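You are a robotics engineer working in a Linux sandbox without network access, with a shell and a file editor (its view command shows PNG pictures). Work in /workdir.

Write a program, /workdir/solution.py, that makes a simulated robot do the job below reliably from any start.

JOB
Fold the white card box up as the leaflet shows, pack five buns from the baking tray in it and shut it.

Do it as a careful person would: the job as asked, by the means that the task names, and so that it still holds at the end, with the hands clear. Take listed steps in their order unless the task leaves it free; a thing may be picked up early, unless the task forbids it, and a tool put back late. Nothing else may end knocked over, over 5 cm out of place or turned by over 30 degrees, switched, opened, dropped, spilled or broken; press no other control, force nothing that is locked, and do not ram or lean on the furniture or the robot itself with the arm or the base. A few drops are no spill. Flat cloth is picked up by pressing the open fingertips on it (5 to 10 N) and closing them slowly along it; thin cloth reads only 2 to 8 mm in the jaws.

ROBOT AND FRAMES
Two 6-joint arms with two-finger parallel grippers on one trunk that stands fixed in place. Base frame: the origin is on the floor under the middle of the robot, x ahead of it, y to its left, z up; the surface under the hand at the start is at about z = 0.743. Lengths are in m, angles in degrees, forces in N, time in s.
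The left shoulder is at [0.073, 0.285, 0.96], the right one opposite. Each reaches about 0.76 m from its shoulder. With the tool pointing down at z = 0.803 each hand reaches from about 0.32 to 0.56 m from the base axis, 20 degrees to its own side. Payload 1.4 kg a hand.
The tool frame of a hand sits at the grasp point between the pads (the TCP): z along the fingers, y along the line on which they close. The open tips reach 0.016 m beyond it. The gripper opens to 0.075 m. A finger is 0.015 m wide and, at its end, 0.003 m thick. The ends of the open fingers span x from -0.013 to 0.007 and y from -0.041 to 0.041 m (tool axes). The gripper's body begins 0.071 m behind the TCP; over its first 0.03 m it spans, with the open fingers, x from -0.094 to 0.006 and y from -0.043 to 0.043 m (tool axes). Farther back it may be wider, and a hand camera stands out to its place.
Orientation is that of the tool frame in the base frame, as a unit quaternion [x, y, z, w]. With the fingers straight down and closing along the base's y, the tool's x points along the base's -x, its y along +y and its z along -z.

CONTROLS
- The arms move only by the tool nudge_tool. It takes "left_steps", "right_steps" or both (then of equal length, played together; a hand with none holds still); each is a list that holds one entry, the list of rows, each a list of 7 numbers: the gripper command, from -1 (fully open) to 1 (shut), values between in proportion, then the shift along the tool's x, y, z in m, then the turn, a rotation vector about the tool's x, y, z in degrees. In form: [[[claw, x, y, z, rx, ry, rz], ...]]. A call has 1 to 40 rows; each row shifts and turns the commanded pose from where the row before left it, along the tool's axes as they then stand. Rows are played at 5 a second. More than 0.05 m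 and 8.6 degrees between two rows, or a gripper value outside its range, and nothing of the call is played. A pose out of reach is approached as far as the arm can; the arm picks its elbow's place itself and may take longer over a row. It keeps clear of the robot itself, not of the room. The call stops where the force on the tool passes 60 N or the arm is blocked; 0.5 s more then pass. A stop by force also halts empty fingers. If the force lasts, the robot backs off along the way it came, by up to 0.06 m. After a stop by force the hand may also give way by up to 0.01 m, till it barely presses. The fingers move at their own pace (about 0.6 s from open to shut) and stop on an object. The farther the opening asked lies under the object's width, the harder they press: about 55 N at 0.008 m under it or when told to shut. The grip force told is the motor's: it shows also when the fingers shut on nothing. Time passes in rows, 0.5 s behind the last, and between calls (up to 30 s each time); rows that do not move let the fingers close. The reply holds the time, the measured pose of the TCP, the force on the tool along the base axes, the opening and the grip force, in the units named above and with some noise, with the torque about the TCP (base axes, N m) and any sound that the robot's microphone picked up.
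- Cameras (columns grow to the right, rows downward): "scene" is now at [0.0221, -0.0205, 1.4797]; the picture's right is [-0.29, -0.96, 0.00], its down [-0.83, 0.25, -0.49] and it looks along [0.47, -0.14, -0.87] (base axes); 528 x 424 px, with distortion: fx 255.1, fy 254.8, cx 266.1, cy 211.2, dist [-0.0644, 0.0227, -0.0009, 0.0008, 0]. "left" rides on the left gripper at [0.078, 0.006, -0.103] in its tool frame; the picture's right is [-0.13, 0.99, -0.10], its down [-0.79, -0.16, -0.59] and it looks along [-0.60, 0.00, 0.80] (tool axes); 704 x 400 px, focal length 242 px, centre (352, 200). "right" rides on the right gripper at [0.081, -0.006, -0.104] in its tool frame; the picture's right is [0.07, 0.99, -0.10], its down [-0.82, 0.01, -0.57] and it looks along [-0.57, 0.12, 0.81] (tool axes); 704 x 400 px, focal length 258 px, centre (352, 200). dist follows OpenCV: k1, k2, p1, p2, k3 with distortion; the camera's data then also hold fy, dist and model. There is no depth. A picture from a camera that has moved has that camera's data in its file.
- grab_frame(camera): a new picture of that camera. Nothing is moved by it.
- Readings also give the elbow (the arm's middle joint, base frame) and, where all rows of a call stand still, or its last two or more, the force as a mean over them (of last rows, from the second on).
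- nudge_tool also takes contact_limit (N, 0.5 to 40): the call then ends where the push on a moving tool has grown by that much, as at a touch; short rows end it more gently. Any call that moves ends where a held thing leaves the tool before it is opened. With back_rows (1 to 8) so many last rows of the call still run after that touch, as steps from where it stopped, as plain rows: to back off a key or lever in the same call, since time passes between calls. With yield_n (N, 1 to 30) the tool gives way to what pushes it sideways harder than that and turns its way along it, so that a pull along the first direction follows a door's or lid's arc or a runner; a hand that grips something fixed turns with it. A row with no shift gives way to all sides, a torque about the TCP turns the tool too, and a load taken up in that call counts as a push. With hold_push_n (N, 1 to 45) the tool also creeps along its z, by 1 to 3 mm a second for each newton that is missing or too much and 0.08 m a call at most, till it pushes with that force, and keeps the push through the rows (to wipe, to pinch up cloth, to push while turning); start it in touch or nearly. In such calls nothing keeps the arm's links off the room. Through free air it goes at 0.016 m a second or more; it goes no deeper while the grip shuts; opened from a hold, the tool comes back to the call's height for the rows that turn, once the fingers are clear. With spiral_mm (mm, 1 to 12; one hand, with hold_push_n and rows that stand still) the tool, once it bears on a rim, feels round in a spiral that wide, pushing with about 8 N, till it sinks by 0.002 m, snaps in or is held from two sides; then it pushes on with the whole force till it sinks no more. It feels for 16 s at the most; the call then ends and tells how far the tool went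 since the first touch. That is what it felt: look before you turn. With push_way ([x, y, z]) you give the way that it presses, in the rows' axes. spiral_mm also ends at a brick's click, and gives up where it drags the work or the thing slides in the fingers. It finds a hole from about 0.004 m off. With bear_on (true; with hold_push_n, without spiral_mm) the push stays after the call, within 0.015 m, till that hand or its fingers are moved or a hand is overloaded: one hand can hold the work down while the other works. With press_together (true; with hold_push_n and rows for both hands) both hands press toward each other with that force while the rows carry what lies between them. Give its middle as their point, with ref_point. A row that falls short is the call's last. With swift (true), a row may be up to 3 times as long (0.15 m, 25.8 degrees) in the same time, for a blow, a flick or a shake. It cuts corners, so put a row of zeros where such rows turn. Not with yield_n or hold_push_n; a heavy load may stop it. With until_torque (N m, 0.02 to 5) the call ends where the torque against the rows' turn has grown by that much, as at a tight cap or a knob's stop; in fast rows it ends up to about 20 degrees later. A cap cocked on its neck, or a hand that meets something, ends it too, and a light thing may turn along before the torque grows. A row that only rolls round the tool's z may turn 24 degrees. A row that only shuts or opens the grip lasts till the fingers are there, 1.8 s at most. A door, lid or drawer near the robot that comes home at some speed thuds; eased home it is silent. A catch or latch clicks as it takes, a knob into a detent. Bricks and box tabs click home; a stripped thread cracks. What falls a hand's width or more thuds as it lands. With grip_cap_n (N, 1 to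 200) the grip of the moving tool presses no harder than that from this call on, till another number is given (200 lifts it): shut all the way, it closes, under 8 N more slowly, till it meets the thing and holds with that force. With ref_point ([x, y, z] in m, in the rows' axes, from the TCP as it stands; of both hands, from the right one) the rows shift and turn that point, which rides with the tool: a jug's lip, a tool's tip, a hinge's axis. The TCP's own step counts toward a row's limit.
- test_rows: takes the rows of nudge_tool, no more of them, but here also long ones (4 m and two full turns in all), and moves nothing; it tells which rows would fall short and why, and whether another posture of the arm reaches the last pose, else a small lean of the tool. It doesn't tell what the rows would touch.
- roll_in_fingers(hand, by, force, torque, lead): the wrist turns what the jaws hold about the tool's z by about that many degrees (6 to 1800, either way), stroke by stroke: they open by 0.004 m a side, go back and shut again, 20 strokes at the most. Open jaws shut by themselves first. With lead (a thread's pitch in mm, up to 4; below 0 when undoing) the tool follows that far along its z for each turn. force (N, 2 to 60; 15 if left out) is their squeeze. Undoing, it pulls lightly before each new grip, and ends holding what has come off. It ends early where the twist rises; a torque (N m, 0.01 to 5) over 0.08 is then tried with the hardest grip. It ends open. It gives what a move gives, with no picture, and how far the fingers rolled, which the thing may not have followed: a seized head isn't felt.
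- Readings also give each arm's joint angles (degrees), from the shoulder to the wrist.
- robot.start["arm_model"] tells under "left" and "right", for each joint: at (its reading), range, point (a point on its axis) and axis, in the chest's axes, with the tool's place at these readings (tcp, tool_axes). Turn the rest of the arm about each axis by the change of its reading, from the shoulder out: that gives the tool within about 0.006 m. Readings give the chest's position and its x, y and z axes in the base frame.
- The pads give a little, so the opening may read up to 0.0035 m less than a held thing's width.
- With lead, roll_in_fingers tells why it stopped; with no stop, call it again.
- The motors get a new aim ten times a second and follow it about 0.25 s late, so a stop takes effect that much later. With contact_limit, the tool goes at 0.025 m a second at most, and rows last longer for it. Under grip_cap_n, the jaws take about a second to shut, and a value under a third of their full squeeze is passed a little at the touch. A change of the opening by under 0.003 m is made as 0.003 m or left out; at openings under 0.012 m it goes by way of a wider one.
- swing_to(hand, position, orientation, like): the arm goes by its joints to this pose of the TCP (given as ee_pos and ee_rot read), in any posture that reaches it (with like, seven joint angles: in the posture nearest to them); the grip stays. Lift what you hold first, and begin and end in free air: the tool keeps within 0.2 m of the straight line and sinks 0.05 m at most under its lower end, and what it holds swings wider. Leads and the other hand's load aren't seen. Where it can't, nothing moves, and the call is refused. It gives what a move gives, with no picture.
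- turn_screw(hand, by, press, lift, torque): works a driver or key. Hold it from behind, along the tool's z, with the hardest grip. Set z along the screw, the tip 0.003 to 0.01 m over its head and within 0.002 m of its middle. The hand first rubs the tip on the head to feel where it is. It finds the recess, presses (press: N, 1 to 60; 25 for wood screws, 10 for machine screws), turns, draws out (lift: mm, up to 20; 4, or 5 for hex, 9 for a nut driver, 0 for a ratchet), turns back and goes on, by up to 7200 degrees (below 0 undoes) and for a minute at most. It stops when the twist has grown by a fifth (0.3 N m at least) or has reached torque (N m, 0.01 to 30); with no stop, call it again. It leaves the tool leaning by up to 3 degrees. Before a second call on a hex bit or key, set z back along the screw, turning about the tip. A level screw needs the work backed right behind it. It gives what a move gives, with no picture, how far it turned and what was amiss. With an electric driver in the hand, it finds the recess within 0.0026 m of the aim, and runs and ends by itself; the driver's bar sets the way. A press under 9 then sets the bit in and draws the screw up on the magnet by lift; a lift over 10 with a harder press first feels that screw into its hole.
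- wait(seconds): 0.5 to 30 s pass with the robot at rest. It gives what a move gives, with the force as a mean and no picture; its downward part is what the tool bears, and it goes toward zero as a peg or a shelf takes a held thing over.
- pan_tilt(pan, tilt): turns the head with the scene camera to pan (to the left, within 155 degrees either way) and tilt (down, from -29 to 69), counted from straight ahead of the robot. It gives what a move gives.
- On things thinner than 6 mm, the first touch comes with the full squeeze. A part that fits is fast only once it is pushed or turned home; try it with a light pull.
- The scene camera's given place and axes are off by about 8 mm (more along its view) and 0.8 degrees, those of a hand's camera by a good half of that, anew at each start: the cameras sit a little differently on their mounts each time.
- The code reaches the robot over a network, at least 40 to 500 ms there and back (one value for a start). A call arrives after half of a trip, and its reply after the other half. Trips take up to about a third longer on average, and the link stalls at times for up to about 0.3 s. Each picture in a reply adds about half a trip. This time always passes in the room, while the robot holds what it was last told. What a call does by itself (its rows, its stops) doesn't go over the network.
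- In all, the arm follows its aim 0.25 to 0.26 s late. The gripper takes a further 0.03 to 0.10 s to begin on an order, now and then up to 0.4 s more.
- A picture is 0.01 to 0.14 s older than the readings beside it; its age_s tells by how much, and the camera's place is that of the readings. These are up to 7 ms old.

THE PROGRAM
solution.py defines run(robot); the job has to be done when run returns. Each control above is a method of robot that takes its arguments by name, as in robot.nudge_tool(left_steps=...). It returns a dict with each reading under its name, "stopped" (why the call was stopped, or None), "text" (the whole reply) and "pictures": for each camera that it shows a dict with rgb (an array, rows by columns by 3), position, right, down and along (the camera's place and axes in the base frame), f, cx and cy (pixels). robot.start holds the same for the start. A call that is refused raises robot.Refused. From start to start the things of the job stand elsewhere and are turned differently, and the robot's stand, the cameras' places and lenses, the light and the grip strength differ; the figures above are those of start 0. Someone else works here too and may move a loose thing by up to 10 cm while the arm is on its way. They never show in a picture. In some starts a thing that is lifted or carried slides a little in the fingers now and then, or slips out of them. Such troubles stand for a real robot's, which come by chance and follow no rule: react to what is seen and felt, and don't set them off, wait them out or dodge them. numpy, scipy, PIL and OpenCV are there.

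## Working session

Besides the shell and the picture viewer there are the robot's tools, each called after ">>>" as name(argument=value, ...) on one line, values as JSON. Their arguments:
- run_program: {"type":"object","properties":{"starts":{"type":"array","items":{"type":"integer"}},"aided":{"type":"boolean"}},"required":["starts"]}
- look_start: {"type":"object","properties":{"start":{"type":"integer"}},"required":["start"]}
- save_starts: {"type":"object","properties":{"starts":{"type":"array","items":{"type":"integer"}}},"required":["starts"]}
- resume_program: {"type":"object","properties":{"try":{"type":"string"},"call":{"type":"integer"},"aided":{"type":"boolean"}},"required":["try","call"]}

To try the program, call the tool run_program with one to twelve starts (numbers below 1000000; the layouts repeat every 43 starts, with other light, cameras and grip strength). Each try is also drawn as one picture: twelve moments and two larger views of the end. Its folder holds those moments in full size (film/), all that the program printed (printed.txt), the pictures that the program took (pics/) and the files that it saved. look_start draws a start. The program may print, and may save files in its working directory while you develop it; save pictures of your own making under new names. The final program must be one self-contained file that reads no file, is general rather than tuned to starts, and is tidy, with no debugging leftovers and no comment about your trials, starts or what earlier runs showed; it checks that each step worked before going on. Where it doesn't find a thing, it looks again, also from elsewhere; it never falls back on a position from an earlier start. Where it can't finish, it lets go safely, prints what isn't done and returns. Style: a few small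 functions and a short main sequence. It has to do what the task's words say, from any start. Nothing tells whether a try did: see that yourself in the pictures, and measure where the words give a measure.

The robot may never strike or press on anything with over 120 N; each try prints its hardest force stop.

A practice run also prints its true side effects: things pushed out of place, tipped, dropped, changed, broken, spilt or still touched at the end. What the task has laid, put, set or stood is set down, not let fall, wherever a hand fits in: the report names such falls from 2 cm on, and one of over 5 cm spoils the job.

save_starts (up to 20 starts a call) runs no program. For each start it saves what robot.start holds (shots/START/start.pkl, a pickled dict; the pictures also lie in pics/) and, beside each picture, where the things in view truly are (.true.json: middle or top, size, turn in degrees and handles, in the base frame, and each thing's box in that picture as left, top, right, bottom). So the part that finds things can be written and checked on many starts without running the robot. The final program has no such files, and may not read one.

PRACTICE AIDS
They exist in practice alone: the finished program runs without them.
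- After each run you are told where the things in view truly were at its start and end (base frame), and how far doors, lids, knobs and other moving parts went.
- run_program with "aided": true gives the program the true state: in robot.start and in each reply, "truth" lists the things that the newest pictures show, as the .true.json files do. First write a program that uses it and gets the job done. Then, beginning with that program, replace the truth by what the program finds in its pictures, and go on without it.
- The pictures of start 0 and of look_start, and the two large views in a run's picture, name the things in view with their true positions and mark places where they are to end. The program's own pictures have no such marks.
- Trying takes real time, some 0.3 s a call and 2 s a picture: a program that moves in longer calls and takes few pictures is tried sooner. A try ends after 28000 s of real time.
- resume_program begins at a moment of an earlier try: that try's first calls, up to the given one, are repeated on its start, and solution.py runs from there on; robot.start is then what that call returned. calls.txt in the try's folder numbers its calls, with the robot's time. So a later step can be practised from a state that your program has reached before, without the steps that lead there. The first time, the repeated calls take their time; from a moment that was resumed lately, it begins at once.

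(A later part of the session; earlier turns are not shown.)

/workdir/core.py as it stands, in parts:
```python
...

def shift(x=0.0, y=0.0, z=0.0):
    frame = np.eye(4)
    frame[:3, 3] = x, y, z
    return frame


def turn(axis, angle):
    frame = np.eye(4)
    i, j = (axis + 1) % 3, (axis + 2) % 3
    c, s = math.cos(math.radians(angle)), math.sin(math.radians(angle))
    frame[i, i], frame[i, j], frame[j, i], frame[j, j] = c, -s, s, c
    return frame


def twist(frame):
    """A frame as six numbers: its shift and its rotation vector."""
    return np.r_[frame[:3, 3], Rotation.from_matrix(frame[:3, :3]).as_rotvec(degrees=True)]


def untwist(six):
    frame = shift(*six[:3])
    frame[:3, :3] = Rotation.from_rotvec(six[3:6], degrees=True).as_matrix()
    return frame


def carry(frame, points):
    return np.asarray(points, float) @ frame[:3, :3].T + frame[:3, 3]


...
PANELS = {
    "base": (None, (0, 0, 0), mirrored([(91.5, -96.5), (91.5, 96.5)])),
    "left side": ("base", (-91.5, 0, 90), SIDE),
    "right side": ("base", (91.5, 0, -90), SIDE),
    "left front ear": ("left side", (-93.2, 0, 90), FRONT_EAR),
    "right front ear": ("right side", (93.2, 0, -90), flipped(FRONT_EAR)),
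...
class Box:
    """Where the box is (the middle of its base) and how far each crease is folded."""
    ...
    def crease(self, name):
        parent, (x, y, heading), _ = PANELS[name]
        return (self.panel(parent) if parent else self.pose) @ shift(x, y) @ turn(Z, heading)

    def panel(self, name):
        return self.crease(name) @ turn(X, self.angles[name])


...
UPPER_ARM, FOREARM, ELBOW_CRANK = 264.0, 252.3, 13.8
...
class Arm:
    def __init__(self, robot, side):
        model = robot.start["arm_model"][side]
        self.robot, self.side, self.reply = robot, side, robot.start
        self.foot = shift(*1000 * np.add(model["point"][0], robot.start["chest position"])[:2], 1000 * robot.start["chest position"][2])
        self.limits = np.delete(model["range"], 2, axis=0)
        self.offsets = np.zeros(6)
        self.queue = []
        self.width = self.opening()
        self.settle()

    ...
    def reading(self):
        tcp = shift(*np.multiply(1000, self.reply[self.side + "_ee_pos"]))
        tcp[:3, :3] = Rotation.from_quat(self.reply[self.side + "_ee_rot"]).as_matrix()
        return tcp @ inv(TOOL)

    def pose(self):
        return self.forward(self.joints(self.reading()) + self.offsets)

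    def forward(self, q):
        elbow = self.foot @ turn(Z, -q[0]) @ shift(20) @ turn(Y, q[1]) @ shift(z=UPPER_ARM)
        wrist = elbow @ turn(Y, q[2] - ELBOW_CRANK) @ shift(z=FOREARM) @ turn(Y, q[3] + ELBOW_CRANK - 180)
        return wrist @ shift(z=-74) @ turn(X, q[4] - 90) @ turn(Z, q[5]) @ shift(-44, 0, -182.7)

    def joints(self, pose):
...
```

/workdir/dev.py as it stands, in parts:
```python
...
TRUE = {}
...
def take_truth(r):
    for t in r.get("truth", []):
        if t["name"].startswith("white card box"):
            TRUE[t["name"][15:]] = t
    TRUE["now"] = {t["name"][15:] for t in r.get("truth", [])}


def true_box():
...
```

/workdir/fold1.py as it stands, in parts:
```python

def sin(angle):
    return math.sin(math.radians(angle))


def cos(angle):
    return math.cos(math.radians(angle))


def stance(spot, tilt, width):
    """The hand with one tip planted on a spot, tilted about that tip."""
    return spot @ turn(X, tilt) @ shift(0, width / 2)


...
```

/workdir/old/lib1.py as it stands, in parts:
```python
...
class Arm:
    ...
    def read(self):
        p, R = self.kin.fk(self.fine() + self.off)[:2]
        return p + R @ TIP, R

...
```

View /workdir/v/a.png

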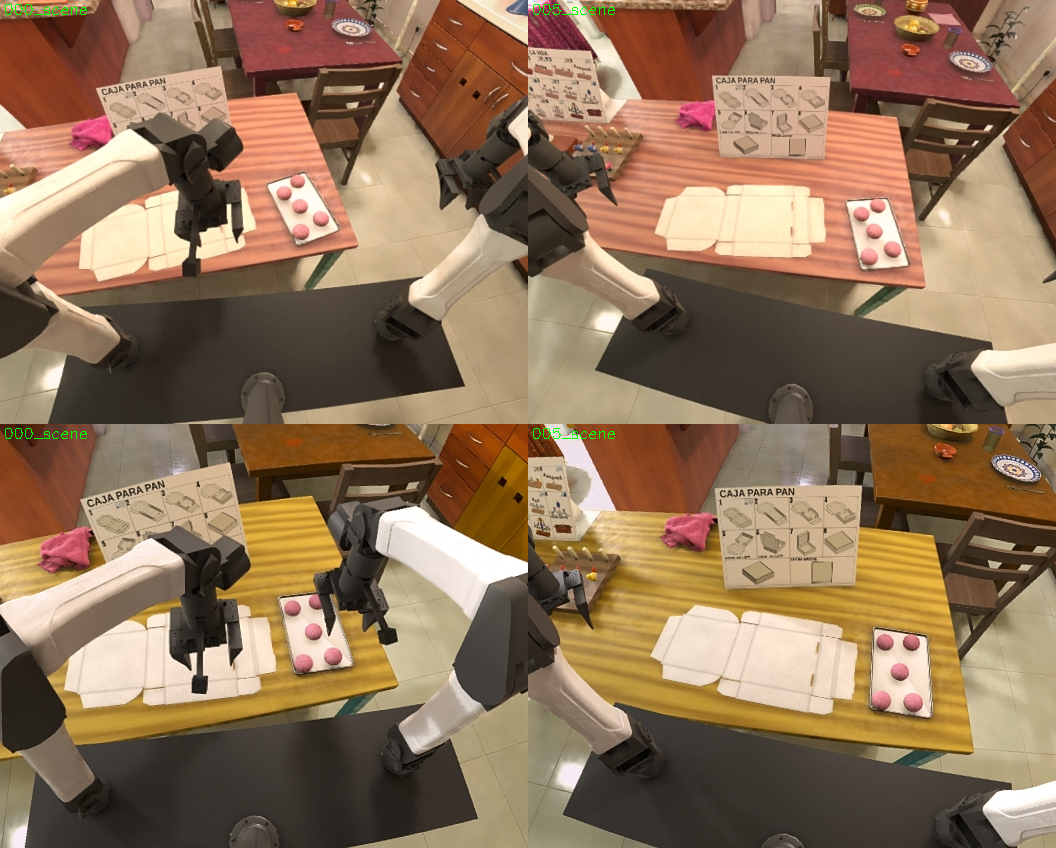

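View /workdir/v/b.png

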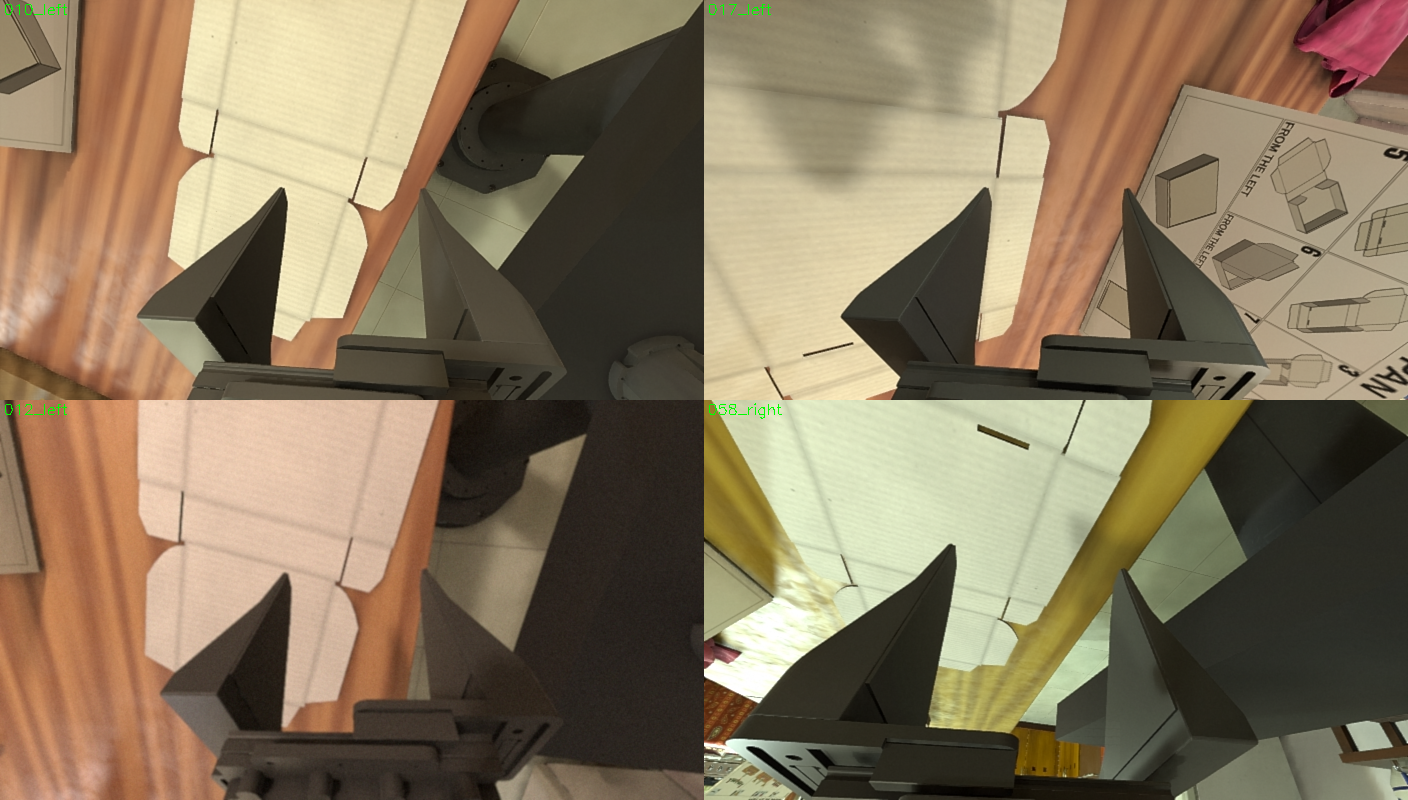

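```bash
cd /workdir && cat > see.py <<'E'


# ---------------------------------------------------------------- seeing

FINGER = [(x, y, z) for z, xs, ys in ((-3, (-9, 8), (35, 43)), (35, (-9, 36), (35, 56)), (90, (-14, 80), (35, 76))) for x in xs for y in ys]
GRIPPER = [FINGER, np.multiply(FINGER, [1, -1, 1]), [(x, y, z) for x in (-14, 95) for y in (-76, 76) for z in (80, 125)]]
SLOTS = [[(x, -93.3), (x + 35.5, -93.3), (x + 35.5, -88.5), (x, -88.5)] for x in (-68.5, 33)]


def marks_on(name):
    """Points on a panel's edges as rows of x, y, the edge's direction, and whether it is a crease."""
    hinges = [(x, y, -sin(heading), cos(heading)) for parent, (x, y, heading), _ in PANELS.values() if parent == name]
    rows = []
    for loop in [PANELS[name][2]] + ([slot[::-1] for slot in SLOTS] if name == "base" else []):
        for a, b in zip(np.array(loop, float), np.roll(loop, -1, axis=0)):
            way = (b - a) / norm(b - a)
            for point in a + np.arange(3, norm(b - a) - 2, 4)[:, None] * way:
                if all(abs((point[0] - x) * dx + (point[1] - y) * dy) > 0.01 for x, y, dx, dy in hinges):
                    rows.append([*point, *way, name != "base" and point[1] == 0])
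    return np.array(rows)


MARKS = {name: marks_on(name) for name in PANELS}


def edges_of(box, eye, names=PANELS):
    """The marks on the faces that look at the eye: places, directions (card on the left), and crease flags."""
    parts = []
    for name in names:
        frame, marks = box.panel(name), MARKS[name]
        face = np.sign(frame[:3, Z] @ (eye - frame[:3, 3]))
        parts.append(np.c_[frame[:3, 3] + marks[:, :2] @ frame[:3, :2].T + 1.5 * face * frame[:3, Z],
                           face * marks[:, 2:4] @ frame[:3, :2].T, marks[:, 4] * (1 if abs(box.angles[name]) < 12 else 2)])
    parts = np.concatenate(parts)
    return parts[:, :3], parts[:, 3:6], parts[:, 6]


def first_hit(box, eye, points):
    """How far behind (+) or before (-) each point its line of sight first meets the box, in mm."""
    nearest = np.full(len(points), np.inf)
    for name, (_, _, outline) in PANELS.items():
        to_panel = inv(box.panel(name))
        start, rays = carry(to_panel, eye), (points - eye) @ to_panel[:3, :3].T
        part = (1.5 * np.sign(start[Z]) - start[Z]) / (rays[:, Z] + 1e-9)
        hull = cv2.convexHull(np.float32(outline))[:, 0]
        normals = (np.roll(hull, -1, axis=0) - hull) @ [[0, -1], [1, 0]]
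        within = ((start + part[:, None] * rays)[:, :2] @ normals.T < (hull * normals).sum(1)).all(1) & (part > 0)
        nearest[within] = np.minimum(nearest, part)[within]
    return (nearest - 1) * norm(points - eye, axis=1)


class View:
    def __init__(self, picture, arm=None):
        self.arm, self.rgb = arm, np.asarray(picture["rgb"])
        self.log = np.log(cv2.GaussianBlur(np.float32(self.rgb), (0, 0), 0.9) + 15)
        self.lens = np.array([[picture["f"], 0, picture["cx"] - 0.5], [0, picture.get("fy", picture["f"]), picture["cy"] - 0.5], [0, 0, 1]])
        self.dist = np.array(picture.get("dist", [0] * 5), float)
        self.mount = shift(*np.multiply(1000, picture["position"]))
        self.mount[:3, :3] = Rotation.from_matrix(np.transpose([picture[axis] for axis in ("right", "down", "along")])).as_matrix()
        self.clear = np.ones(self.rgb.shape[:2], np.float32)
        if arm:
            self.mount, self.q = arm.bracket @ inv(arm.reading()) @ self.mount, arm.joints(arm.reading())
            for part in GRIPPER:
                cv2.fillConvexPoly(self.clear, cv2.convexHull(np.int32(self.pixels(part, self.mount))), 0)

    def camera(self):
        return self.arm.truly(self.q) @ self.mount if self.arm else self.mount

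    def pixels(self, points, camera=None):
        seen = carry(inv(self.camera() if camera is None else camera), points)
        x, y = np.clip(seen[:, :2] / np.maximum(seen[:, 2:], 1), -4, 4).T
        (k1, k2, p1, p2, k3), r2 = self.dist, x * x + y * y
        gain = 1 + r2 * (k1 + r2 * (k2 + r2 * k3)) + 2 * p1 * y + 2 * p2 * x
        return np.c_[x * gain + p2 * r2, y * gain + p1 * r2, np.ones(len(x))] @ self.lens[:2].T

    def on_level(self, pixels, z):
        camera = self.camera()
        flat = cv2.undistortPoints(np.float64(pixels).reshape(-1, 1, 2), self.lens, self.dist)[:, 0]
        rays = np.c_[flat, np.ones(len(flat))] @ camera[:3, :3].T
        return camera[:3, 3] + rays * (z - camera[Z, 3]) / rays[:, 2:]

    def profiles(self, box, steps, names=PANELS):
        """Across each mark in sight, how much the picture looks like that edge at each step (pixels)."""
        eye = self.camera()[:3, 3]
        points, ways, creases = edges_of(box, eye, names)
        pixels = self.pixels(points)
        across = (self.pixels(points + ways) - pixels) @ [[0, 1], [-1, 0]]
        across /= norm(across, axis=1, keepdims=True) + 1e-9
        outward = np.cross(ways, eye - points)
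        alone = np.isinf(first_hit(box, eye, points + 6 * outward / norm(outward, axis=1, keepdims=True)))[:, None]
        sample = lambda image, off: cv2.remap(image, np.float32(pixels[:, None] + across[:, None] * (steps + off)[:, None]), None, cv2.INTER_LINEAR)
        tint = lambda log: log - log.mean(-1, keepdims=True)
        in_sight = (first_hit(box, eye, points) > -4)[:, None] * sample(self.clear, -4) * sample(self.clear, 4) > 0.99
        card = lambda off: np.exp(-(norm(tint(sample(self.log, off) - self.white(box)), axis=-1) / 0.25) ** 2)
        step = norm(sample(self.log, 1) - sample(self.log, -1), axis=-1) * card(-3) * (1 - 0.8 * alone * card(3))
        groove = sum(sample(self.log, off + 5) + sample(self.log, off - 5) - 2 * sample(self.log, off) for off in (-1.5, 0, 1.5)).mean(-1) / 3
        return pixels, across, in_sight, in_sight * np.choose(np.int32(creases)[:, None], [step, groove, 0])

    def white(self, box):
        spots = np.concatenate([carry(box.panel(name), np.c_[0.6 * MARKS[name][:, :2] + 0.4 * np.mean(PANELS[name][2], 0), MARKS[name][:, 0] * 0]) for name in PANELS])
        spots = np.float32(self.pixels(spots))[None]
        colours = cv2.remap(self.log, spots, None, cv2.INTER_NEAREST)[cv2.remap(self.clear, spots, None, cv2.INTER_NEAREST) > 0]
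        return np.median(colours, axis=0) if len(colours) else np.zeros(3)


def fit(views, box, place, doubt):
    """Find the numbers for place() that lay the box's edges on those in the views; doubt is how far off they may be.
    Returns the share of the edges in sight that were found."""
    doubt, state = np.array(doubt, float), np.zeros(len(doubt))
    for slack in (1, 1, 0.5, 0.25, 0.12, 0.05, 0, 0):
        rows, errors, counts = [], [], 0
        for view in views:
            place(state * doubt)
            eye = view.camera()[:3, 3]
            steps = np.linspace(-1, 1, 81) * (4 + 40 * slack)
            pixels, across, in_sight, likeness = view.profiles(box, steps)
            slopes = []
            for nudge in np.eye(len(state)):
                place((state + 0.01 * nudge) * doubt)
                slopes.append(100 * ((view.pixels(edges_of(box, eye)[0]) - pixels) * across).sum(1))
            slopes = np.transpose(slopes)
            spread = 1.5 * slack * norm(slopes, axis=1, keepdims=True) + 3
            best = (likeness * np.exp(-(steps / spread) ** 4)).argmax(1)
            found = in_sight[:, 40] & (likeness[np.arange(len(best)), best] > 0.08 + 0.15 * slack)
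            rows.append(slopes[found])
            errors.append(steps[best][found])
            counts += in_sight[:, 40].sum()
        rows, errors, change = np.concatenate(rows), np.concatenate(errors), 0 * state
        for scale in np.geomspace(1 + 20 * slack, 0.7 + 2 * slack, 8):
            weights = 0.25 / (scale ** 2 + (errors - rows @ change) ** 2)
            change = np.linalg.solve(rows.T * weights @ rows + np.eye(len(state)), rows.T * weights @ errors - state)
        state = state + change
    place(state * doubt)
    fit.info = (state * doubt, (rows.T * weights @ rows) / np.outer(doubt, doubt), counts, np.median(abs(errors - rows @ change)))
    return (abs(errors - rows @ change) < 1.5).sum() / max(counts, 30)


def true_up_bracket(view):
    """Shift the hand camera so that the open fingertips lie where it sees them, dark on the card."""
    tips = np.array([[-7.0, -39, 0], [-7, 39, 0]])
    seen = []
    for tip, behind in zip(view.pixels(tips, view.mount), view.pixels(tips + [3, 0, 10], view.mount)):
        ahead = (tip - behind) / norm(tip - behind)
        patch = cv2.resize(cv2.getRectSubPix(view.rgb.max(2), (71, 71), tuple(tip)), None, fx=4, fy=4, interpolation=cv2.INTER_CUBIC)
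        dark = np.uint8(patch < np.percentile(patch, [8, 55]).mean())
        blobs = cv2.connectedComponents(cv2.morphologyEx(dark, cv2.MORPH_OPEN, cv2.getStructuringElement(cv2.MORPH_ELLIPSE, (15, 15))))[1]
        finger = (np.argwhere(blobs == 1 + np.bincount(blobs[-1], minlength=2)[1:].argmax())[:, ::-1] + 0.5) / 4 - 35.5 + tip
        reach = finger @ ahead
        end = finger[reach > reach.max() - 2].mean(0)
        seen.append(end + ahead * (reach.max() - end @ ahead))
    move = shift(*least_squares(lambda by: (view.pixels(tips, shift(*by) @ view.mount) - seen).ravel(), np.zeros(3)).x)
    view.mount, view.arm.bracket = move @ view.mount, move @ view.arm.bracket
E
python3 - <<'E'
s=open('core.py').read()
s=s.replace('''def shift(x=0.0''','''def sin(angle):
    return math.sin(math.radians(angle))


def cos(angle):
    return math.cos(math.radians(angle))


def shift(x=0.0''')
s=s.replace("c, s = math.cos(math.radians(angle)), math.sin(math.radians(angle))","c, s = cos(angle), sin(angle)")
s=s.replace("self.offsets = np.zeros(6)\n","self.offsets, self.bracket = np.zeros(6), np.eye(4)\n")
s=s.replace('''        return self.forward(self.joints(self.reading()) + self.offsets)
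''','''        return self.truly(self.joints(self.reading()))

    def truly(self, q):
        return self.forward(q + self.offsets)
''')
open('core.py','w').write(s)
s=open('fold1.py').read()
s=s[s.index('\n\ndef stance'):]
open('fold1.py','w').write(s)
E
cat > off.py <<'E'
import pickle,sys,time,types
exec(open('core.py').read()+open('see.py').read()+open('dev.py').read())
def frames(run):
    log=pickle.load(open(f'runs/{run}/log.pkl','rb'))
    for l in log:
        if l['call']=='grab_frame':
            st=pickle.loads(l['state'])
            TRUE.clear();TRUE.update(st['true'])
            cam=list(l['pictures'])[0]
            arm=None
            if cam!='scene':
                arm=Arm(types.SimpleNamespace(start=st['start']),cam)
                arm.state=st[cam]
            yield st,cam,arm,l['pictures'][cam]
def draw(view,box,scale=2):
    im=cv2.resize(view.rgb[...,::-1],None,fx=scale,fy=scale,interpolation=cv2.INTER_CUBIC)
    px,ac,sight,like=view.profiles(box,np.linspace(-1.5,1.5,7))
    for p,a,s,l in zip(px,ac,sight[:,3],like.max(1)):
        if s: cv2.circle(im,tuple(np.int32(np.round(((p+.5)*scale-.5)*16))),20,(0,200,0) if l>.08 else (0,0,255),-1,cv2.LINE_AA,4)
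    return im
E
cat > t2.py <<'E'
exec(open('off.py').read())
out={}
for s in (7,3,1,8,23):
    F=[(f,true_box()) for f in frames(f'021_start{s}')]
    for side in ('left','right'):
        bs=[]
        for (st,cam,arm,p),box in F:
            if cam==side:
                try: true_up_bracket(View(p,arm));bs.append(arm.bracket[:3,3])
                except Exception as e: pass
        b=np.median(bs,0);print(s,side,'bracket',b,np.median(abs(bs-b),0))
        D=[]
        for (st,cam,arm,p),box in F:
            if cam==side:
                box=F[0][1]
                arm.bracket=shift(*b);v=View(p,arm);h=arm.reading()
                def place(x): arm.truly=lambda q:shift(*(x[:3]+h[:3,3]))@untwist(np.r_[0,0,0,x[3:]])@shift(*-h[:3,3])@h
                t=time.time();sh=fit([v],box,place,[6,6,6,3,3,3])
                x,info,n,med=fit.info
                D.append((v.q,h,x,info,sh,n))
                if s==8 and side=='left': print(st['n'],h[:3,3],x,round(sh,2),n,round(med,2),round(time.time()-t,2));cv2.imwrite(f'v/f{len(D)}.png',draw(v,box))
        print([round(d[4],2).item() for d in D])
        out[s,side]=(D,arm.foot)
pickle.dump(out,open('cal2.pkl','wb'))
E
python3 t2.py
```

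```text
7 left bracket [-4.6 -0.5  2. ] [0.2 0.1 0.1]
[0.76, 0.82, 0.92, 0.85, 0.92, 0.87, 0.89, 0.85, 0.92, 0.73, 0.9, 0.68, 0.76, 0.79, 0.8, 0.97]
7 right bracket [-2.2 -3.9  1.7] [0.1 0.1 0.1]
[0.76, 0.67, 0.61, 0.77, 0.71, 0.72, 0.69, 0.78]
3 left bracket [ 1.8 -1.8  1.8] [0.2 0.1 0.2]
[0.72, 0.83, 0.93, 0.8, 0.94, 0.81, 0.91, 0.74, 0.9, 0.62, 0.75, 0.79, 0.75, 0.85, 0.81, 0.74]
3 right bracket [-1.5  0.4 -0.5] [0.1 0.1 0.1]
[0.75, 0.6, 0.67, 0.5, 0.81, 0.62, 0.77, 0.66]
1 left bracket [-3.8 -0.8  6.1] [0.1 0.1 0.1]
[0.78, 0.88, 0.91, 0.82, 0.93, 0.85, 0.9, 0.79, 0.93, 0.67, 0.82, 0.81, 0.78, 0.95, 0.8, 0.78]
1 right bracket [-3.8  0.5  5.7] [0.2 0.1 0.3]
[0.7, 0.69, 0.64, 0.75, 0.74, 0.7, 0.81, 0.71]
8 left bracket [ 0.8 -2.9 -6.5] [0.2 0.2 0.2]
6 [406.5 245.7 808.3] [  8.6  13.6 -10.   -1.9  -8.9   3. ] 0.45 514 0.99 0.32
8 [323.9 279.5 889.1] [-3.2  6.4  7.1 -0.4 -7.3  1. ] 0.95 496 0.39 0.32
10 [334.2 424.2 862.2] [-5.1 14.8  3.4  1.4 -6.7  0.7] 0.95 369 0.41 0.33
12 [291.8 287.8 883. ] [  1.7  -5.6 -11.   -2.5  -6.1   2.3] 0.87 483 0.55 0.31
14 [515.6 339.9 831.7] [-4.  -2.   9.5 -2.8 -5.4  0.6] 0.85 263 0.35 0.32
16 [285.4 405.  823.1] [ 2.6 -0.2  4.2 -1.5 -6.3  0.3] 0.93 433 0.3 0.3
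18 [368.9 137.6 805.7] [  0.  -12.5   5.4  -4.5  -4.    0.7] 0.73 568 0.49 0.31
20 [430.8 423.8 843.2] [-1.6 -0.7  4.7 -2.4 -5.9  0.4] 0.89 393 0.39 0.31
22 [358.1 123.  850.7] [-0.9 23.2 -5.3 -3.2 -6.   1.9] 0.4 690 0.89 0.31
24 [387.9  66.2 840.2] [  2.  -11.9  -2.2  -5.   -4.    1.4] 0.75 666 0.39 0.3
26 [435.2  82.6 893.7] [-1.1 -9.6  3.8 -4.3 -4.6  1.1] 0.79 663 0.41 0.31
28 [481.4 295.1 836.7] [-1.1 -6.4  1.3 -4.2 -4.8  0.6] 0.77 360 0.49 0.32
30 [491.  342.5 896.6] [-9.8 -4.7 -1.7 -3.8 -5.7  1.1] 0.98 378 0.42 0.31
32 [418.5 194.6 898.3] [ -0.5 -13.1  -0.8  -3.4  -4.7   1.6] 0.81 491 0.53 0.33
34 [383.1 431.5 810.6] [-0.   4.8  1.6 -1.5 -6.6  0.6] 0.88 334 0.37 0.33
36 [383.8 142.6 907.3] [-0.3 -5.4 13.3 -3.7 -5.   0.3] 0.8 617 0.41 0.31
[0.45, 0.95, 0.95, 0.87, 0.85, 0.93, 0.73, 0.89, 0.4, 0.75, 0.79, 0.77, 0.98, 0.81, 0.88, 0.8]
8 right bracket [-5.3 -2.2 12.5] [0.2 0.1 0.2]
[0.67, 0.76, 0.66, 0.76, 0.66, 0.76, 0.75, 0.74]
23 left bracket [ 3.  -0.3 -2.6] [0.1 0.1 0.2]
[0.75, 0.89, 0.89, 0.81, 0.94, 0.74, 0.91, 0.74, 0.77, 0.77, 0.77, 0.98, 0.87, 0.73, 0.84, 0.93]
23 right bracket [  4.3   1.8 -10. ] [8.8 2.9 5.1]
[0.76, 0.61, 0.85, 0.61, 0.76, 0.69, 0.73, 0.71]
```

View /workdir/v/f11.png

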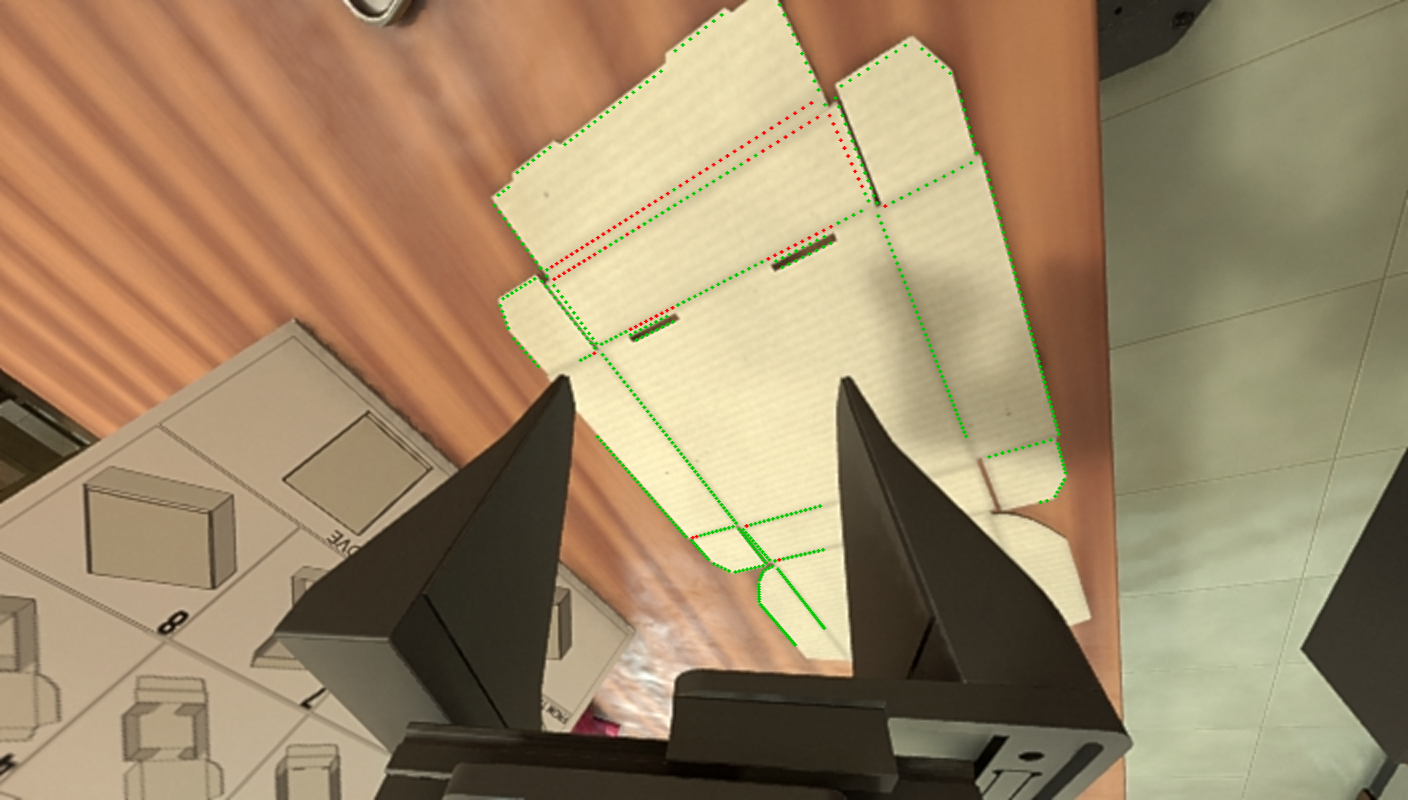

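```bash
cd /workdir && python3 - <<'E'
import json,glob
print({tuple(t['size']) for f in glob.glob('shots/*/pics/*.true.json') for t in (lambda d:d if isinstance(d,list) else d['things'])(json.load(open(f))) if t['name']=='white card box'})
s=open('see.py').read()
a=s.index('        tint = lambda');b=s.index('    def white')
s=s[:a]+'''        tint = lambda log: norm(log - log.mean(-1, keepdims=True), axis=-1)
        in_sight = (first_hit(box, eye, points) > -4)[:, None] * sample(self.clear, -4) * sample(self.clear, 4) > 0.99
        white = self.white(box)
        card = lambda off: np.exp(-(tint(np.log((sample(self.soft, off) + 1) / white)) / 0.25) ** 2)
        step = norm(sample(self.soft, 1) - sample(self.soft, -1), axis=-1)
        groove = sample(self.hazy, 5) + sample(self.hazy, -5) - 2 * sample(self.hazy, 0)
        kind = np.int32(creases)[:, None]
        strength = np.choose(kind, [step, groove, 0])
        peaks = (strength > np.roll(strength, 1, axis=1)) & (strength >= np.roll(strength, -1, axis=1)) & (abs(steps) < steps[-1])
        likeness = strength / (sample(self.hazy, 0) + 1) * np.where(kind, card(0), card(-3) * (1 - 0.7 * alone * card(3)))
        return pixels, across, in_sight, in_sight * peaks * likeness

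'''+s[b:]
s=s.replace("self.log = np.log(cv2.GaussianBlur(np.float32(self.rgb), (0, 0), 0.9) + 15)","self.soft = cv2.GaussianBlur(np.float32(self.rgb), (0, 0), 0.9) + 15\n        self.hazy = cv2.GaussianBlur(self.soft.mean(2), (0, 0), 1.4)")
s=s.replace("cv2.remap(self.log, spots","cv2.remap(self.soft, spots").replace("else np.zeros(3)","else np.ones(3)")
s=s.replace('''marks[:, 4] * (1 if abs(box.angles[name]) < 12 else 2)''','''marks[:, 4] * (1 if abs(box.angles[name]) < 12 and name not in ("wall top", "inner wall") else 2)''')
open('see.py','w').write(s)
s=open('off.py').read()
open('off.py','w').write(s.replace("np.linspace(-1.5,1.5,7)","np.linspace(-2,2,9)"))
E
cat > t2.py <<'E'
exec(open('off.py').read())
out={};RES=[]
for s in (7,3,1,8,23):
    F=[(f,true_box()) for f in frames(f'021_start{s}')]
    for side in ('left','right'):
        bs=[]
        for (st,cam,arm,p),box in F:
            if cam==side:
                try: true_up_bracket(View(p,arm));bs.append(arm.bracket[:3,3])
                except Exception as e: pass
        bs=np.array(bs);near=norm(bs[:,None]-bs,axis=2)<1.2;b=bs[near[near.sum(1).argmax()]].mean(0);print(s,side,'bracket',b,near.sum(1).max())
        D=[]
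        for (st,cam,arm,p),box in F:
            if cam==side:
                box=F[0][1]
                arm.bracket=shift(*b);v=View(p,arm);h=arm.reading()
                x0=np.r_[0,0,0,turn(Z,-v.q[0])[:3,:3]@[-3,-5.5,.7]] if (s,side)==(8,'left') else np.zeros(6)
                def place(x): x=x+x0;arm.truly=lambda q:shift(*(x[:3]+h[:3,3]))@untwist(np.r_[0,0,0,x[3:]])@shift(*-h[:3,3])@h
                t=time.time();sh=fit([v],box,place,[6,6,6,3,3,3])
                x,info,n,med=fit.info;x=x+x0
                D.append((v.q,h,x,info,sh,n))
                if s==8 and side=='left': print(st['n'],h[:3,3],round(v.q[5]-v.q[0]),x,round(sh,2),n,round(med,2),round(time.time()-t,2));cv2.imwrite(f'v/f{len(D)}.png',draw(v,box))
                st=np.linspace(-5,5,101);px,ac,si,li=v.profiles(box,st);P,W,C=edges_of(box,v.camera()[:3,3])
                sc=((v.pixels(P+np.cross(W,[0,0,1]))-px)*ac).sum(1)
                if sh>.6: RES.append(np.where((li.max(1)>.08)&(sc>.7),st[li.argmax(1)]/sc,np.nan))
        print([round(d[4],2).item() for d in D])
        out[s,side]=(D,arm.foot)
pickle.dump(out,open('cal2.pkl','wb'))
RES=np.array(RES);k=0
for name,m in MARKS.items():
    r=RES[:,k:k+len(m)];k+=len(m);cut=np.r_[0,1+np.nonzero(norm(np.diff(m[:,2:4],axis=0),axis=1)>.01)[0],len(m)]
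    print(name,*[f'({m[a:b,0].mean():.0f},{m[a:b,1].mean():.0f}):{np.nanmedian(r[:,a:(a+b+1)//2]):.1f}/{np.nanmedian(r[:,(a+b)//2:b]):.1f}' for a,b in zip(cut,cut[1:]) if b-a>2])
E
python3 t2.py 2>&1 | grep -v -i warn
```

```text
{(0.183, 0.193, 0.003)}
  if sh>.6: RES.append(np.where((li.max(1)>.08)&(sc>.7),st[li.argmax(1)]/sc,np.nan))
  print(name,*[f'({m[a:b,0].mean():.0f},{m[a:b,1].mean():.0f}):{np.nanmedian(r[:,a:(a+b+1)//2]):.1f}/{np.nanmedian(r[:,(a+b)//2:b]):.1f}' for a,b in zip(cut,cut[1:]) if b-a>2])
7 left bracket [-4.7 -0.5  2. ] 14
[0.74, 0.83, 0.91, 0.85, 0.93, 0.77, 0.87, 0.83, 0.92, 0.71, 0.87, 0.62, 0.72, 0.78, 0.76, 0.96]
7 right bracket [-2.2 -3.9  1.8] 8
[0.74, 0.64, 0.59, 0.73, 0.65, 0.67, 0.67, 0.73]
3 left bracket [ 1.8 -1.9  1.8] 15
[0.7, 0.77, 0.92, 0.79, 0.92, 0.81, 0.9, 0.72, 0.89, 0.59, 0.73, 0.75, 0.72, 0.83, 0.78, 0.71]
3 right bracket [-1.5  0.4 -0.5] 7
[0.71, 0.51, 0.6, 0.47, 0.8, 0.55, 0.75, 0.61]
1 left bracket [-3.8 -0.8  6.1] 16
[0.76, 0.82, 0.91, 0.83, 0.93, 0.86, 0.89, 0.77, 0.9, 0.62, 0.75, 0.8, 0.75, 0.93, 0.79, 0.75]
1 right bracket [-3.8  0.5  5.9] 6
[0.67, 0.63, 0.58, 0.74, 0.64, 0.65, 0.77, 0.68]
8 left bracket [ 0.8 -2.9 -6.4] 14
6 [406.5 245.7 808.3] 18 [ 2.1 -6.8  7.7 -4.1 -4.6  0.5] 0.74 583 0.45 0.27
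8 [323.9 279.5 889.1] 119 [-3.3  6.3  7.3 -0.4 -7.3  1. ] 0.95 496 0.36 0.27
10 [334.2 424.2 862.2] 77 [-5.3 14.3  2.9  1.5 -6.9  0.7] 0.95 369 0.4 0.28
12 [291.8 287.8 883. ] -48 [  1.3  -5.6 -11.1  -2.5  -6.2   2.3] 0.76 480 0.41 0.27
14 [515.6 339.9 831.7] -67 [-4.2 -1.9  9.7 -2.7 -5.5  0.6] 0.84 263 0.35 0.27
16 [285.4 405.  823.1] -37 [ 2.4 -0.2  4.1 -1.4 -6.4  0.4] 0.92 432 0.3 0.27
18 [368.9 137.6 805.7] -10 [ -0.1 -12.7   5.1  -4.5  -4.1   0.7] 0.67 568 0.43 0.27
20 [430.8 423.8 843.2] -69 [-1.8 -0.5  4.8 -2.4 -6.   0.4] 0.88 392 0.42 0.26
22 [358.1 123.  850.7] -3 [ -1.7 -13.2   9.8  -4.6  -3.8   0.4] 0.72 649 0.41 0.27
24 [387.9  66.2 840.2] 31 [  1.6 -11.6  -2.7  -5.   -4.2   1.4] 0.71 663 0.39 0.27
26 [435.2  82.6 893.7] 72 [-2.  -9.   3.7 -4.4 -4.8  1. ] 0.78 662 0.51 0.26
28 [481.4 295.1 836.7] -56 [-1.4 -5.9  1.3 -4.3 -4.9  0.5] 0.72 358 0.51 0.27
30 [491.  342.5 896.6] -111 [-9.9 -4.5 -1.3 -3.9 -5.7  1.1] 0.97 377 0.38 0.26
32 [418.5 194.6 898.3] -114 [ -0.8 -12.4  -0.7  -3.6  -4.8   1.6] 0.75 491 0.48 0.27
34 [383.1 431.5 810.6] 26 [-0.   4.9  1.5 -1.5 -6.7  0.6] 0.86 332 0.31 0.27
36 [383.8 142.6 907.3] 34 [-0.8 -5.5 12.7 -3.6 -5.3  0.3] 0.76 618 0.41 0.26
[0.74, 0.95, 0.95, 0.76, 0.84, 0.92, 0.67, 0.88, 0.72, 0.71, 0.78, 0.72, 0.97, 0.75, 0.86, 0.76]
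8 right bracket [-5.3 -2.1 12.6] 7
[0.6, 0.75, 0.62, 0.76, 0.63, 0.76, 0.72, 0.67]
23 left bracket [ 2.9 -0.3 -2.5] 15
[0.74, 0.87, 0.91, 0.82, 0.91, 0.73, 0.88, 0.74, 0.77, 0.73, 0.74, 0.97, 0.85, 0.73, 0.75, 0.91]
23 right bracket [  4.2   1.8 -10. ] 3
[0.76, 0.59, 0.83, 0.58, 0.73, 0.66, 0.7, 0.71]
base (-52,-88):-0.1/-0.1 (-50,-93):0.9/0.9 (50,-88):-0.4/-0.4 (52,-93):1.4/1.2
left side (0,50):-0.1/-0.1 (-0,0):0.1/0.1
right side (0,50):-0.2/-0.3 (-0,0):0.0/-0.1
left front ear (48,17):-0.1/-0.1 (43,47):1.1/1.2 (20,58):1.5/1.5 (2,29):-1.8/-2.1 (24,0):0.1/0.1
right front ear (-2,29):0.2/-1.4 (-18,58):0.6/0.4 (-41,49):0.3/0.4 (-48,20):-0.5/-0.4 (-24,0):0.1/0.4
left back ear (-2,27):-1.7/-1.6 (-18,56):0.6/0.4 (-42,46):0.6/0.3 (-48,19):-0.1/0.0 (-24,0):0.1/0.0
right back ear (48,17):-0.4/-0.4 (42,45):-0.1/0.0 (20,56):0.3/0.4 (2,29):-0.8/-1.0 (24,0):-0.1/-0.2
front wall (89,25):3.5/4.3 (-89,24):3.3/2.8 (-1,0):0.5/0.3
wall top (-1,0):nan/nan
inner wall (87,23):0.9/0.4 (1,47):0.7/0.3 (-87,23):-0.1/0.1 (-1,0):nan/nan
back wall (89,25):4.0/2.8 (-89,25):3.3/2.5 (-1,0):-0.3/-0.5
lid (0,0):0.4/0.6
left lid wing (167,20):1.0/1.0 (108,40):0.4/0.6 (38,33):1.9/1.6 (17,20):0.9/0.7 (7,6):0.7/0.9 (89,0):0.4/0.5
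right lid wing (-8,7):0.6/0.2 (-16,19):-0.1/0.4 (-39,33):1.0/1.4 (-105,40):0.1/0.0 (-166,21):0.6/0.6 (-92,0):0.4/0.3
lid flap (75,20):0.5/0.2 (1,40):-0.2/-0.2 (-76,20):0.7/1.1 (0,0):-0.0/0.5
```

```bash
cd /workdir && cat > t3.py <<'E'
exec(open('off.py').read())
out=pickle.load(open('cal2.pkl','rb'))
arm=[a for st,c,a,p in frames('021_start7') if a][0]
def grav(q):
    # rough gravity torque per joint
    def U(q):
        e=arm.foot@turn(Z,-q[0])@shift(20)@turn(Y,q[1])@shift(z=UPPER_ARM);w=e@turn(Y,q[2]-ELBOW_CRANK)@shift(z=FOREARM)
        return (1.2*e[2,3]+1.0*w[2,3]+1.0*(arm.forward(q)@shift(35,0,140))[2,3])*9.8e-3
    return np.array([(U(q)-U(q+n*.1))/np.radians(.1) for n in np.eye(6)])
models={'off':[3]*6+[0]*12,'off+g':[3]*6+[0,.3,.3,1,1,0]+[0]*6,'off+gain':[3]*6+[0]*6+[.03]*6,'all':[3]*6+[0,.3,.3,1,1,0]+[.03]*6}
for (s,side),(D,foot) in out.items():
    if side=='right' and s!=8: continue
    arm.foot=foot;Gs=[grav(d[0]) for d in D];qm=np.mean([d[0] for d in D],0)
    for name,sd in models.items():
        sd=np.array(sd+[1,1,1,.5,.5,.5]+[.5,.5,.5,.3])
        def res(u,raw=False):
            p=u*sd;r=[]
            for (q,h,x,info,sh,n),g in zip(D,Gs):
                t=arm.forward(q+p[:6]+p[6:12]*g+p[12:18]*(q-qm))@untwist(p[18:24]);t=shift(420,200)@shift(*p[24:27])@turn(Z,p[27])@shift(-420,-200)@t
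                e=np.r_[(t-h)[:3,3],twist(t@inv(h))[3:]]-x
                r.append(e if raw else e/[1,1,1,.3,.3,.3])
            return np.array(r) if raw else np.r_[np.ravel(r),u]
        r=least_squares(res,np.zeros(len(sd)),loss='soft_l1');p=r.x*sd
        print(s,side,name,'rms',np.sqrt((res(r.x,1)**2).mean(0)),'off',p[:6],*(['g',p[7:11]*10] if sd[7] else []),*(['gain%',p[12:18]*100] if sd[12] else []),*(['mnt',p[18:24]] if name=='all' else []))
E
python3 t3.py
cat > t4.py <<'E'
exec(open('off.py').read())
out=pickle.load(open('cal2.pkl','rb'))
S=3;xs,ys=np.meshgrid(np.arange(-150,150,1/S),np.arange(-210,200,1/S),indexing='ij');acc=0;W=0
for s,b in ((7,[-4.7,-.5,2]),(1,[-3.8,-.8,6.1]),(8,[.8,-2.9,-6.4])):
    F=[(f,true_box()) for f in frames(f'021_start{s}')];box=F[0][1]
    for ((st,cam,arm,p),_),(q,h,x,*_) in zip([f for f in F if f[0][1]=='left'],out[s,'left'][0]):
        arm.bracket=shift(*b);v=View(p,arm);arm.truly=lambda q:shift(*(x[:3]+h[:3,3]))@untwist(np.r_[0,0,0,x[3:]])@shift(*-h[:3,3])@h
        P=carry(box.pose,np.c_[xs.ravel(),ys.ravel(),xs.ravel()*0+1.5]);m=np.float32(v.pixels(P)).reshape(*xs.shape,2)
        w=cv2.remap(v.clear,m,None,0)*(200/norm(P-v.camera()[:3,3],axis=1).reshape(xs.shape))**8
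        acc=acc+cv2.remap(np.float32(v.rgb),m,None,2)/v.white(box)*w[...,None];W=W+w
im=np.uint8(np.clip(acc/(W[...,None]+1e-12)*230,0,255))[...,::-1].copy()
P,_,_=edges_of(Box(np.eye(4)),np.array([0,0,1000]))
for x,y,_ in P: cv2.circle(im,(round((y+210)*S),round((x+150)*S)),1,(255,0,0),-1)
cv2.imwrite('v/a.png',im)
E
python3 t4.py
```

```text
7 left off rms [1.2 1.1 1.  0.4 0.3 0.2] off [-64.4  -0.    0.2  -1.1  -2.1  -0.2]
7 left off+g rms [1.  1.2 0.9 0.4 0.3 0.2] off [-64.4   0.2  -0.6  -0.9  -2.1  -0.2] g [-0.3  1.3  4.  -0.1]
7 left off+gain rms [0.9 1.2 1.  0.4 0.3 0.2] off [-64.4   1.1  -1.4  -0.5  -2.1  -0.2] gain% [-1.7 -2.5 -0.9 -0.9  0.7 -0.2]
7 left all rms [0.8 1.2 1.  0.4 0.3 0.2] off [-64.4   1.2  -1.7  -0.5  -2.1  -0.3] g [-0.1  0.7  0.1  4.4] gain% [-1.7 -2.3 -0.7 -0.8  1.  -0.2] mnt [ 1.7  0.1  1.1  0.3 -0.3  0. ]
3 left off rms [1.2 1.1 1.1 0.5 0.3 0.2] off [-63.7  -0.2   0.3  -2.5  -0.2  -0.9]
3 left off+g rms [1.  1.2 1.1 0.5 0.3 0.2] off [-63.7  -0.5  -0.2  -2.3  -0.2  -1. ] g [0.2 0.7 7.9 6.1]
3 left off+gain rms [1.  1.1 1.2 0.5 0.3 0.2] off [-63.8   0.5  -0.9  -2.   -0.3  -1.1] gain% [-1.2 -1.  -0.5 -1.3  0.1 -0.1]
3 left all rms [1.  1.2 1.1 0.5 0.2 0.3] off [-63.8  -0.3  -1.5  -2.   -0.2  -1.1] g [ 1.   1.3 -0.8 10.5] gain% [-1.1 -2.  -0.2 -1.3  0.8 -0.1] mnt [ 1.9  0.1  0.3 -0.3 -0.4 -0. ]
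1 left off rms [1.  1.3 0.9 0.5 0.2 0.2] off [-63.6  -0.4   1.1  -0.7  -0.2  -0.4]
1 left off+g rms [0.8 1.4 1.  0.5 0.2 0.2] off [-63.6  -0.7   0.5  -0.4  -0.2  -0.4] g [0.3 0.8 8.1 3.3]
1 left off+gain rms [0.9 1.2 1.  0.5 0.2 0.3] off [-63.7   0.5  -0.5  -0.   -0.3  -0.5] gain% [-1.7 -1.2 -0.5 -1.2  0.2 -0.1]
1 left all rms [0.8 1.3 1.  0.5 0.2 0.3] off [-63.7  -0.2  -1.    0.   -0.2  -0.5] g [0.8 1.  2.5 6.1] gain% [-1.7 -1.9 -0.1 -0.7  0.6 -0.1] mnt [ 1.6  0.3  0.9  0.3 -0.2  0. ]
8 left off rms [1.4 0.9 1.3 0.5 0.3 0.2] off [-64.7  -0.5   0.2  -5.7  -2.5  -0.3]
8 left off+g rms [1.2 0.9 1.2 0.5 0.3 0.2] off [-64.7  -1.   -0.2  -5.6  -2.4  -0.3] g [0.4 1.  5.4 5.6]
8 left off+gain rms [1.1 0.6 1.3 0.5 0.3 0.3] off [-64.7   0.3  -1.   -5.3  -2.5  -0.4] gain% [-1.6 -1.2 -0.8 -1.3 -0.5 -0.2]
8 left all rms [1.  0.7 1.3 0.5 0.3 0.3] off [-64.7   0.8  -1.6  -5.3  -2.4  -0.4] g [-0.7  1.3  0.8  4.6] gain% [-1.6 -0.2 -0.7 -1.  -0.2 -0.2] mnt [ 1.8  0.7  0.1 -0.2  0.1  0.1]
8 right off rms [1.1 1.3 1.5 0.3 0.3 0.2] off [ 1.1  1.1 -1.1  2.3  0.4 -2.6]
8 right off+g rms [1.  1.1 1.3 0.3 0.3 0.2] off [ 1.1  1.3 -2.4  2.2  0.4 -2.5] g [-0.2  2.6  2.9  3.2]
8 right off+gain rms [1.  0.6 1.3 0.3 0.4 0.2] off [ 1.2  1.2 -1.2  2.4  0.5 -2.3] gain% [-2.5 -0.8 -0.4 -0.3 -2.3 -0. ]
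8 right all rms [0.8 0.5 1.2 0.4 0.4 0.2] off [ 1.2  0.  -2.1  2.1  0.5 -2.3] g [1.2 1.8 6.  1.4] gain% [-2.4 -1.7  0.1  0.7 -2.1 -0. ] mnt [ 2.2  0.2  0.5  0.4  0.  -0. ]
23 left off rms [1.4 1.1 1.4 0.5 0.5 0.3] off [-62.8   0.1  -0.    0.5   2.2   2.2]
23 left off+g rms [1.1 1.1 1.3 0.5 0.4 0.3] off [-62.9   0.3  -1.3   0.5   2.3   2.1] g [-0.2  2.4  6.5  7.7]
23 left off+gain rms [0.9 1.2 1.4 0.5 0.4 0.3] off [-63.    1.1  -1.4   0.8   2.1   2.1] gain% [-1.6 -2.5 -1.4 -2.1 -0.2 -0.1]
23 left all rms [0.7 1.2 1.3 0.5 0.4 0.3] off [-63.1   2.1  -2.1   0.7   2.2   2.1] g [-1.4  1.6  3.9  5.1] gain% [-1.6 -0.7 -1.3 -1.6  0.  -0.1] mnt [ 2.   0.4  0.   0.3 -0.2  0.1]
```

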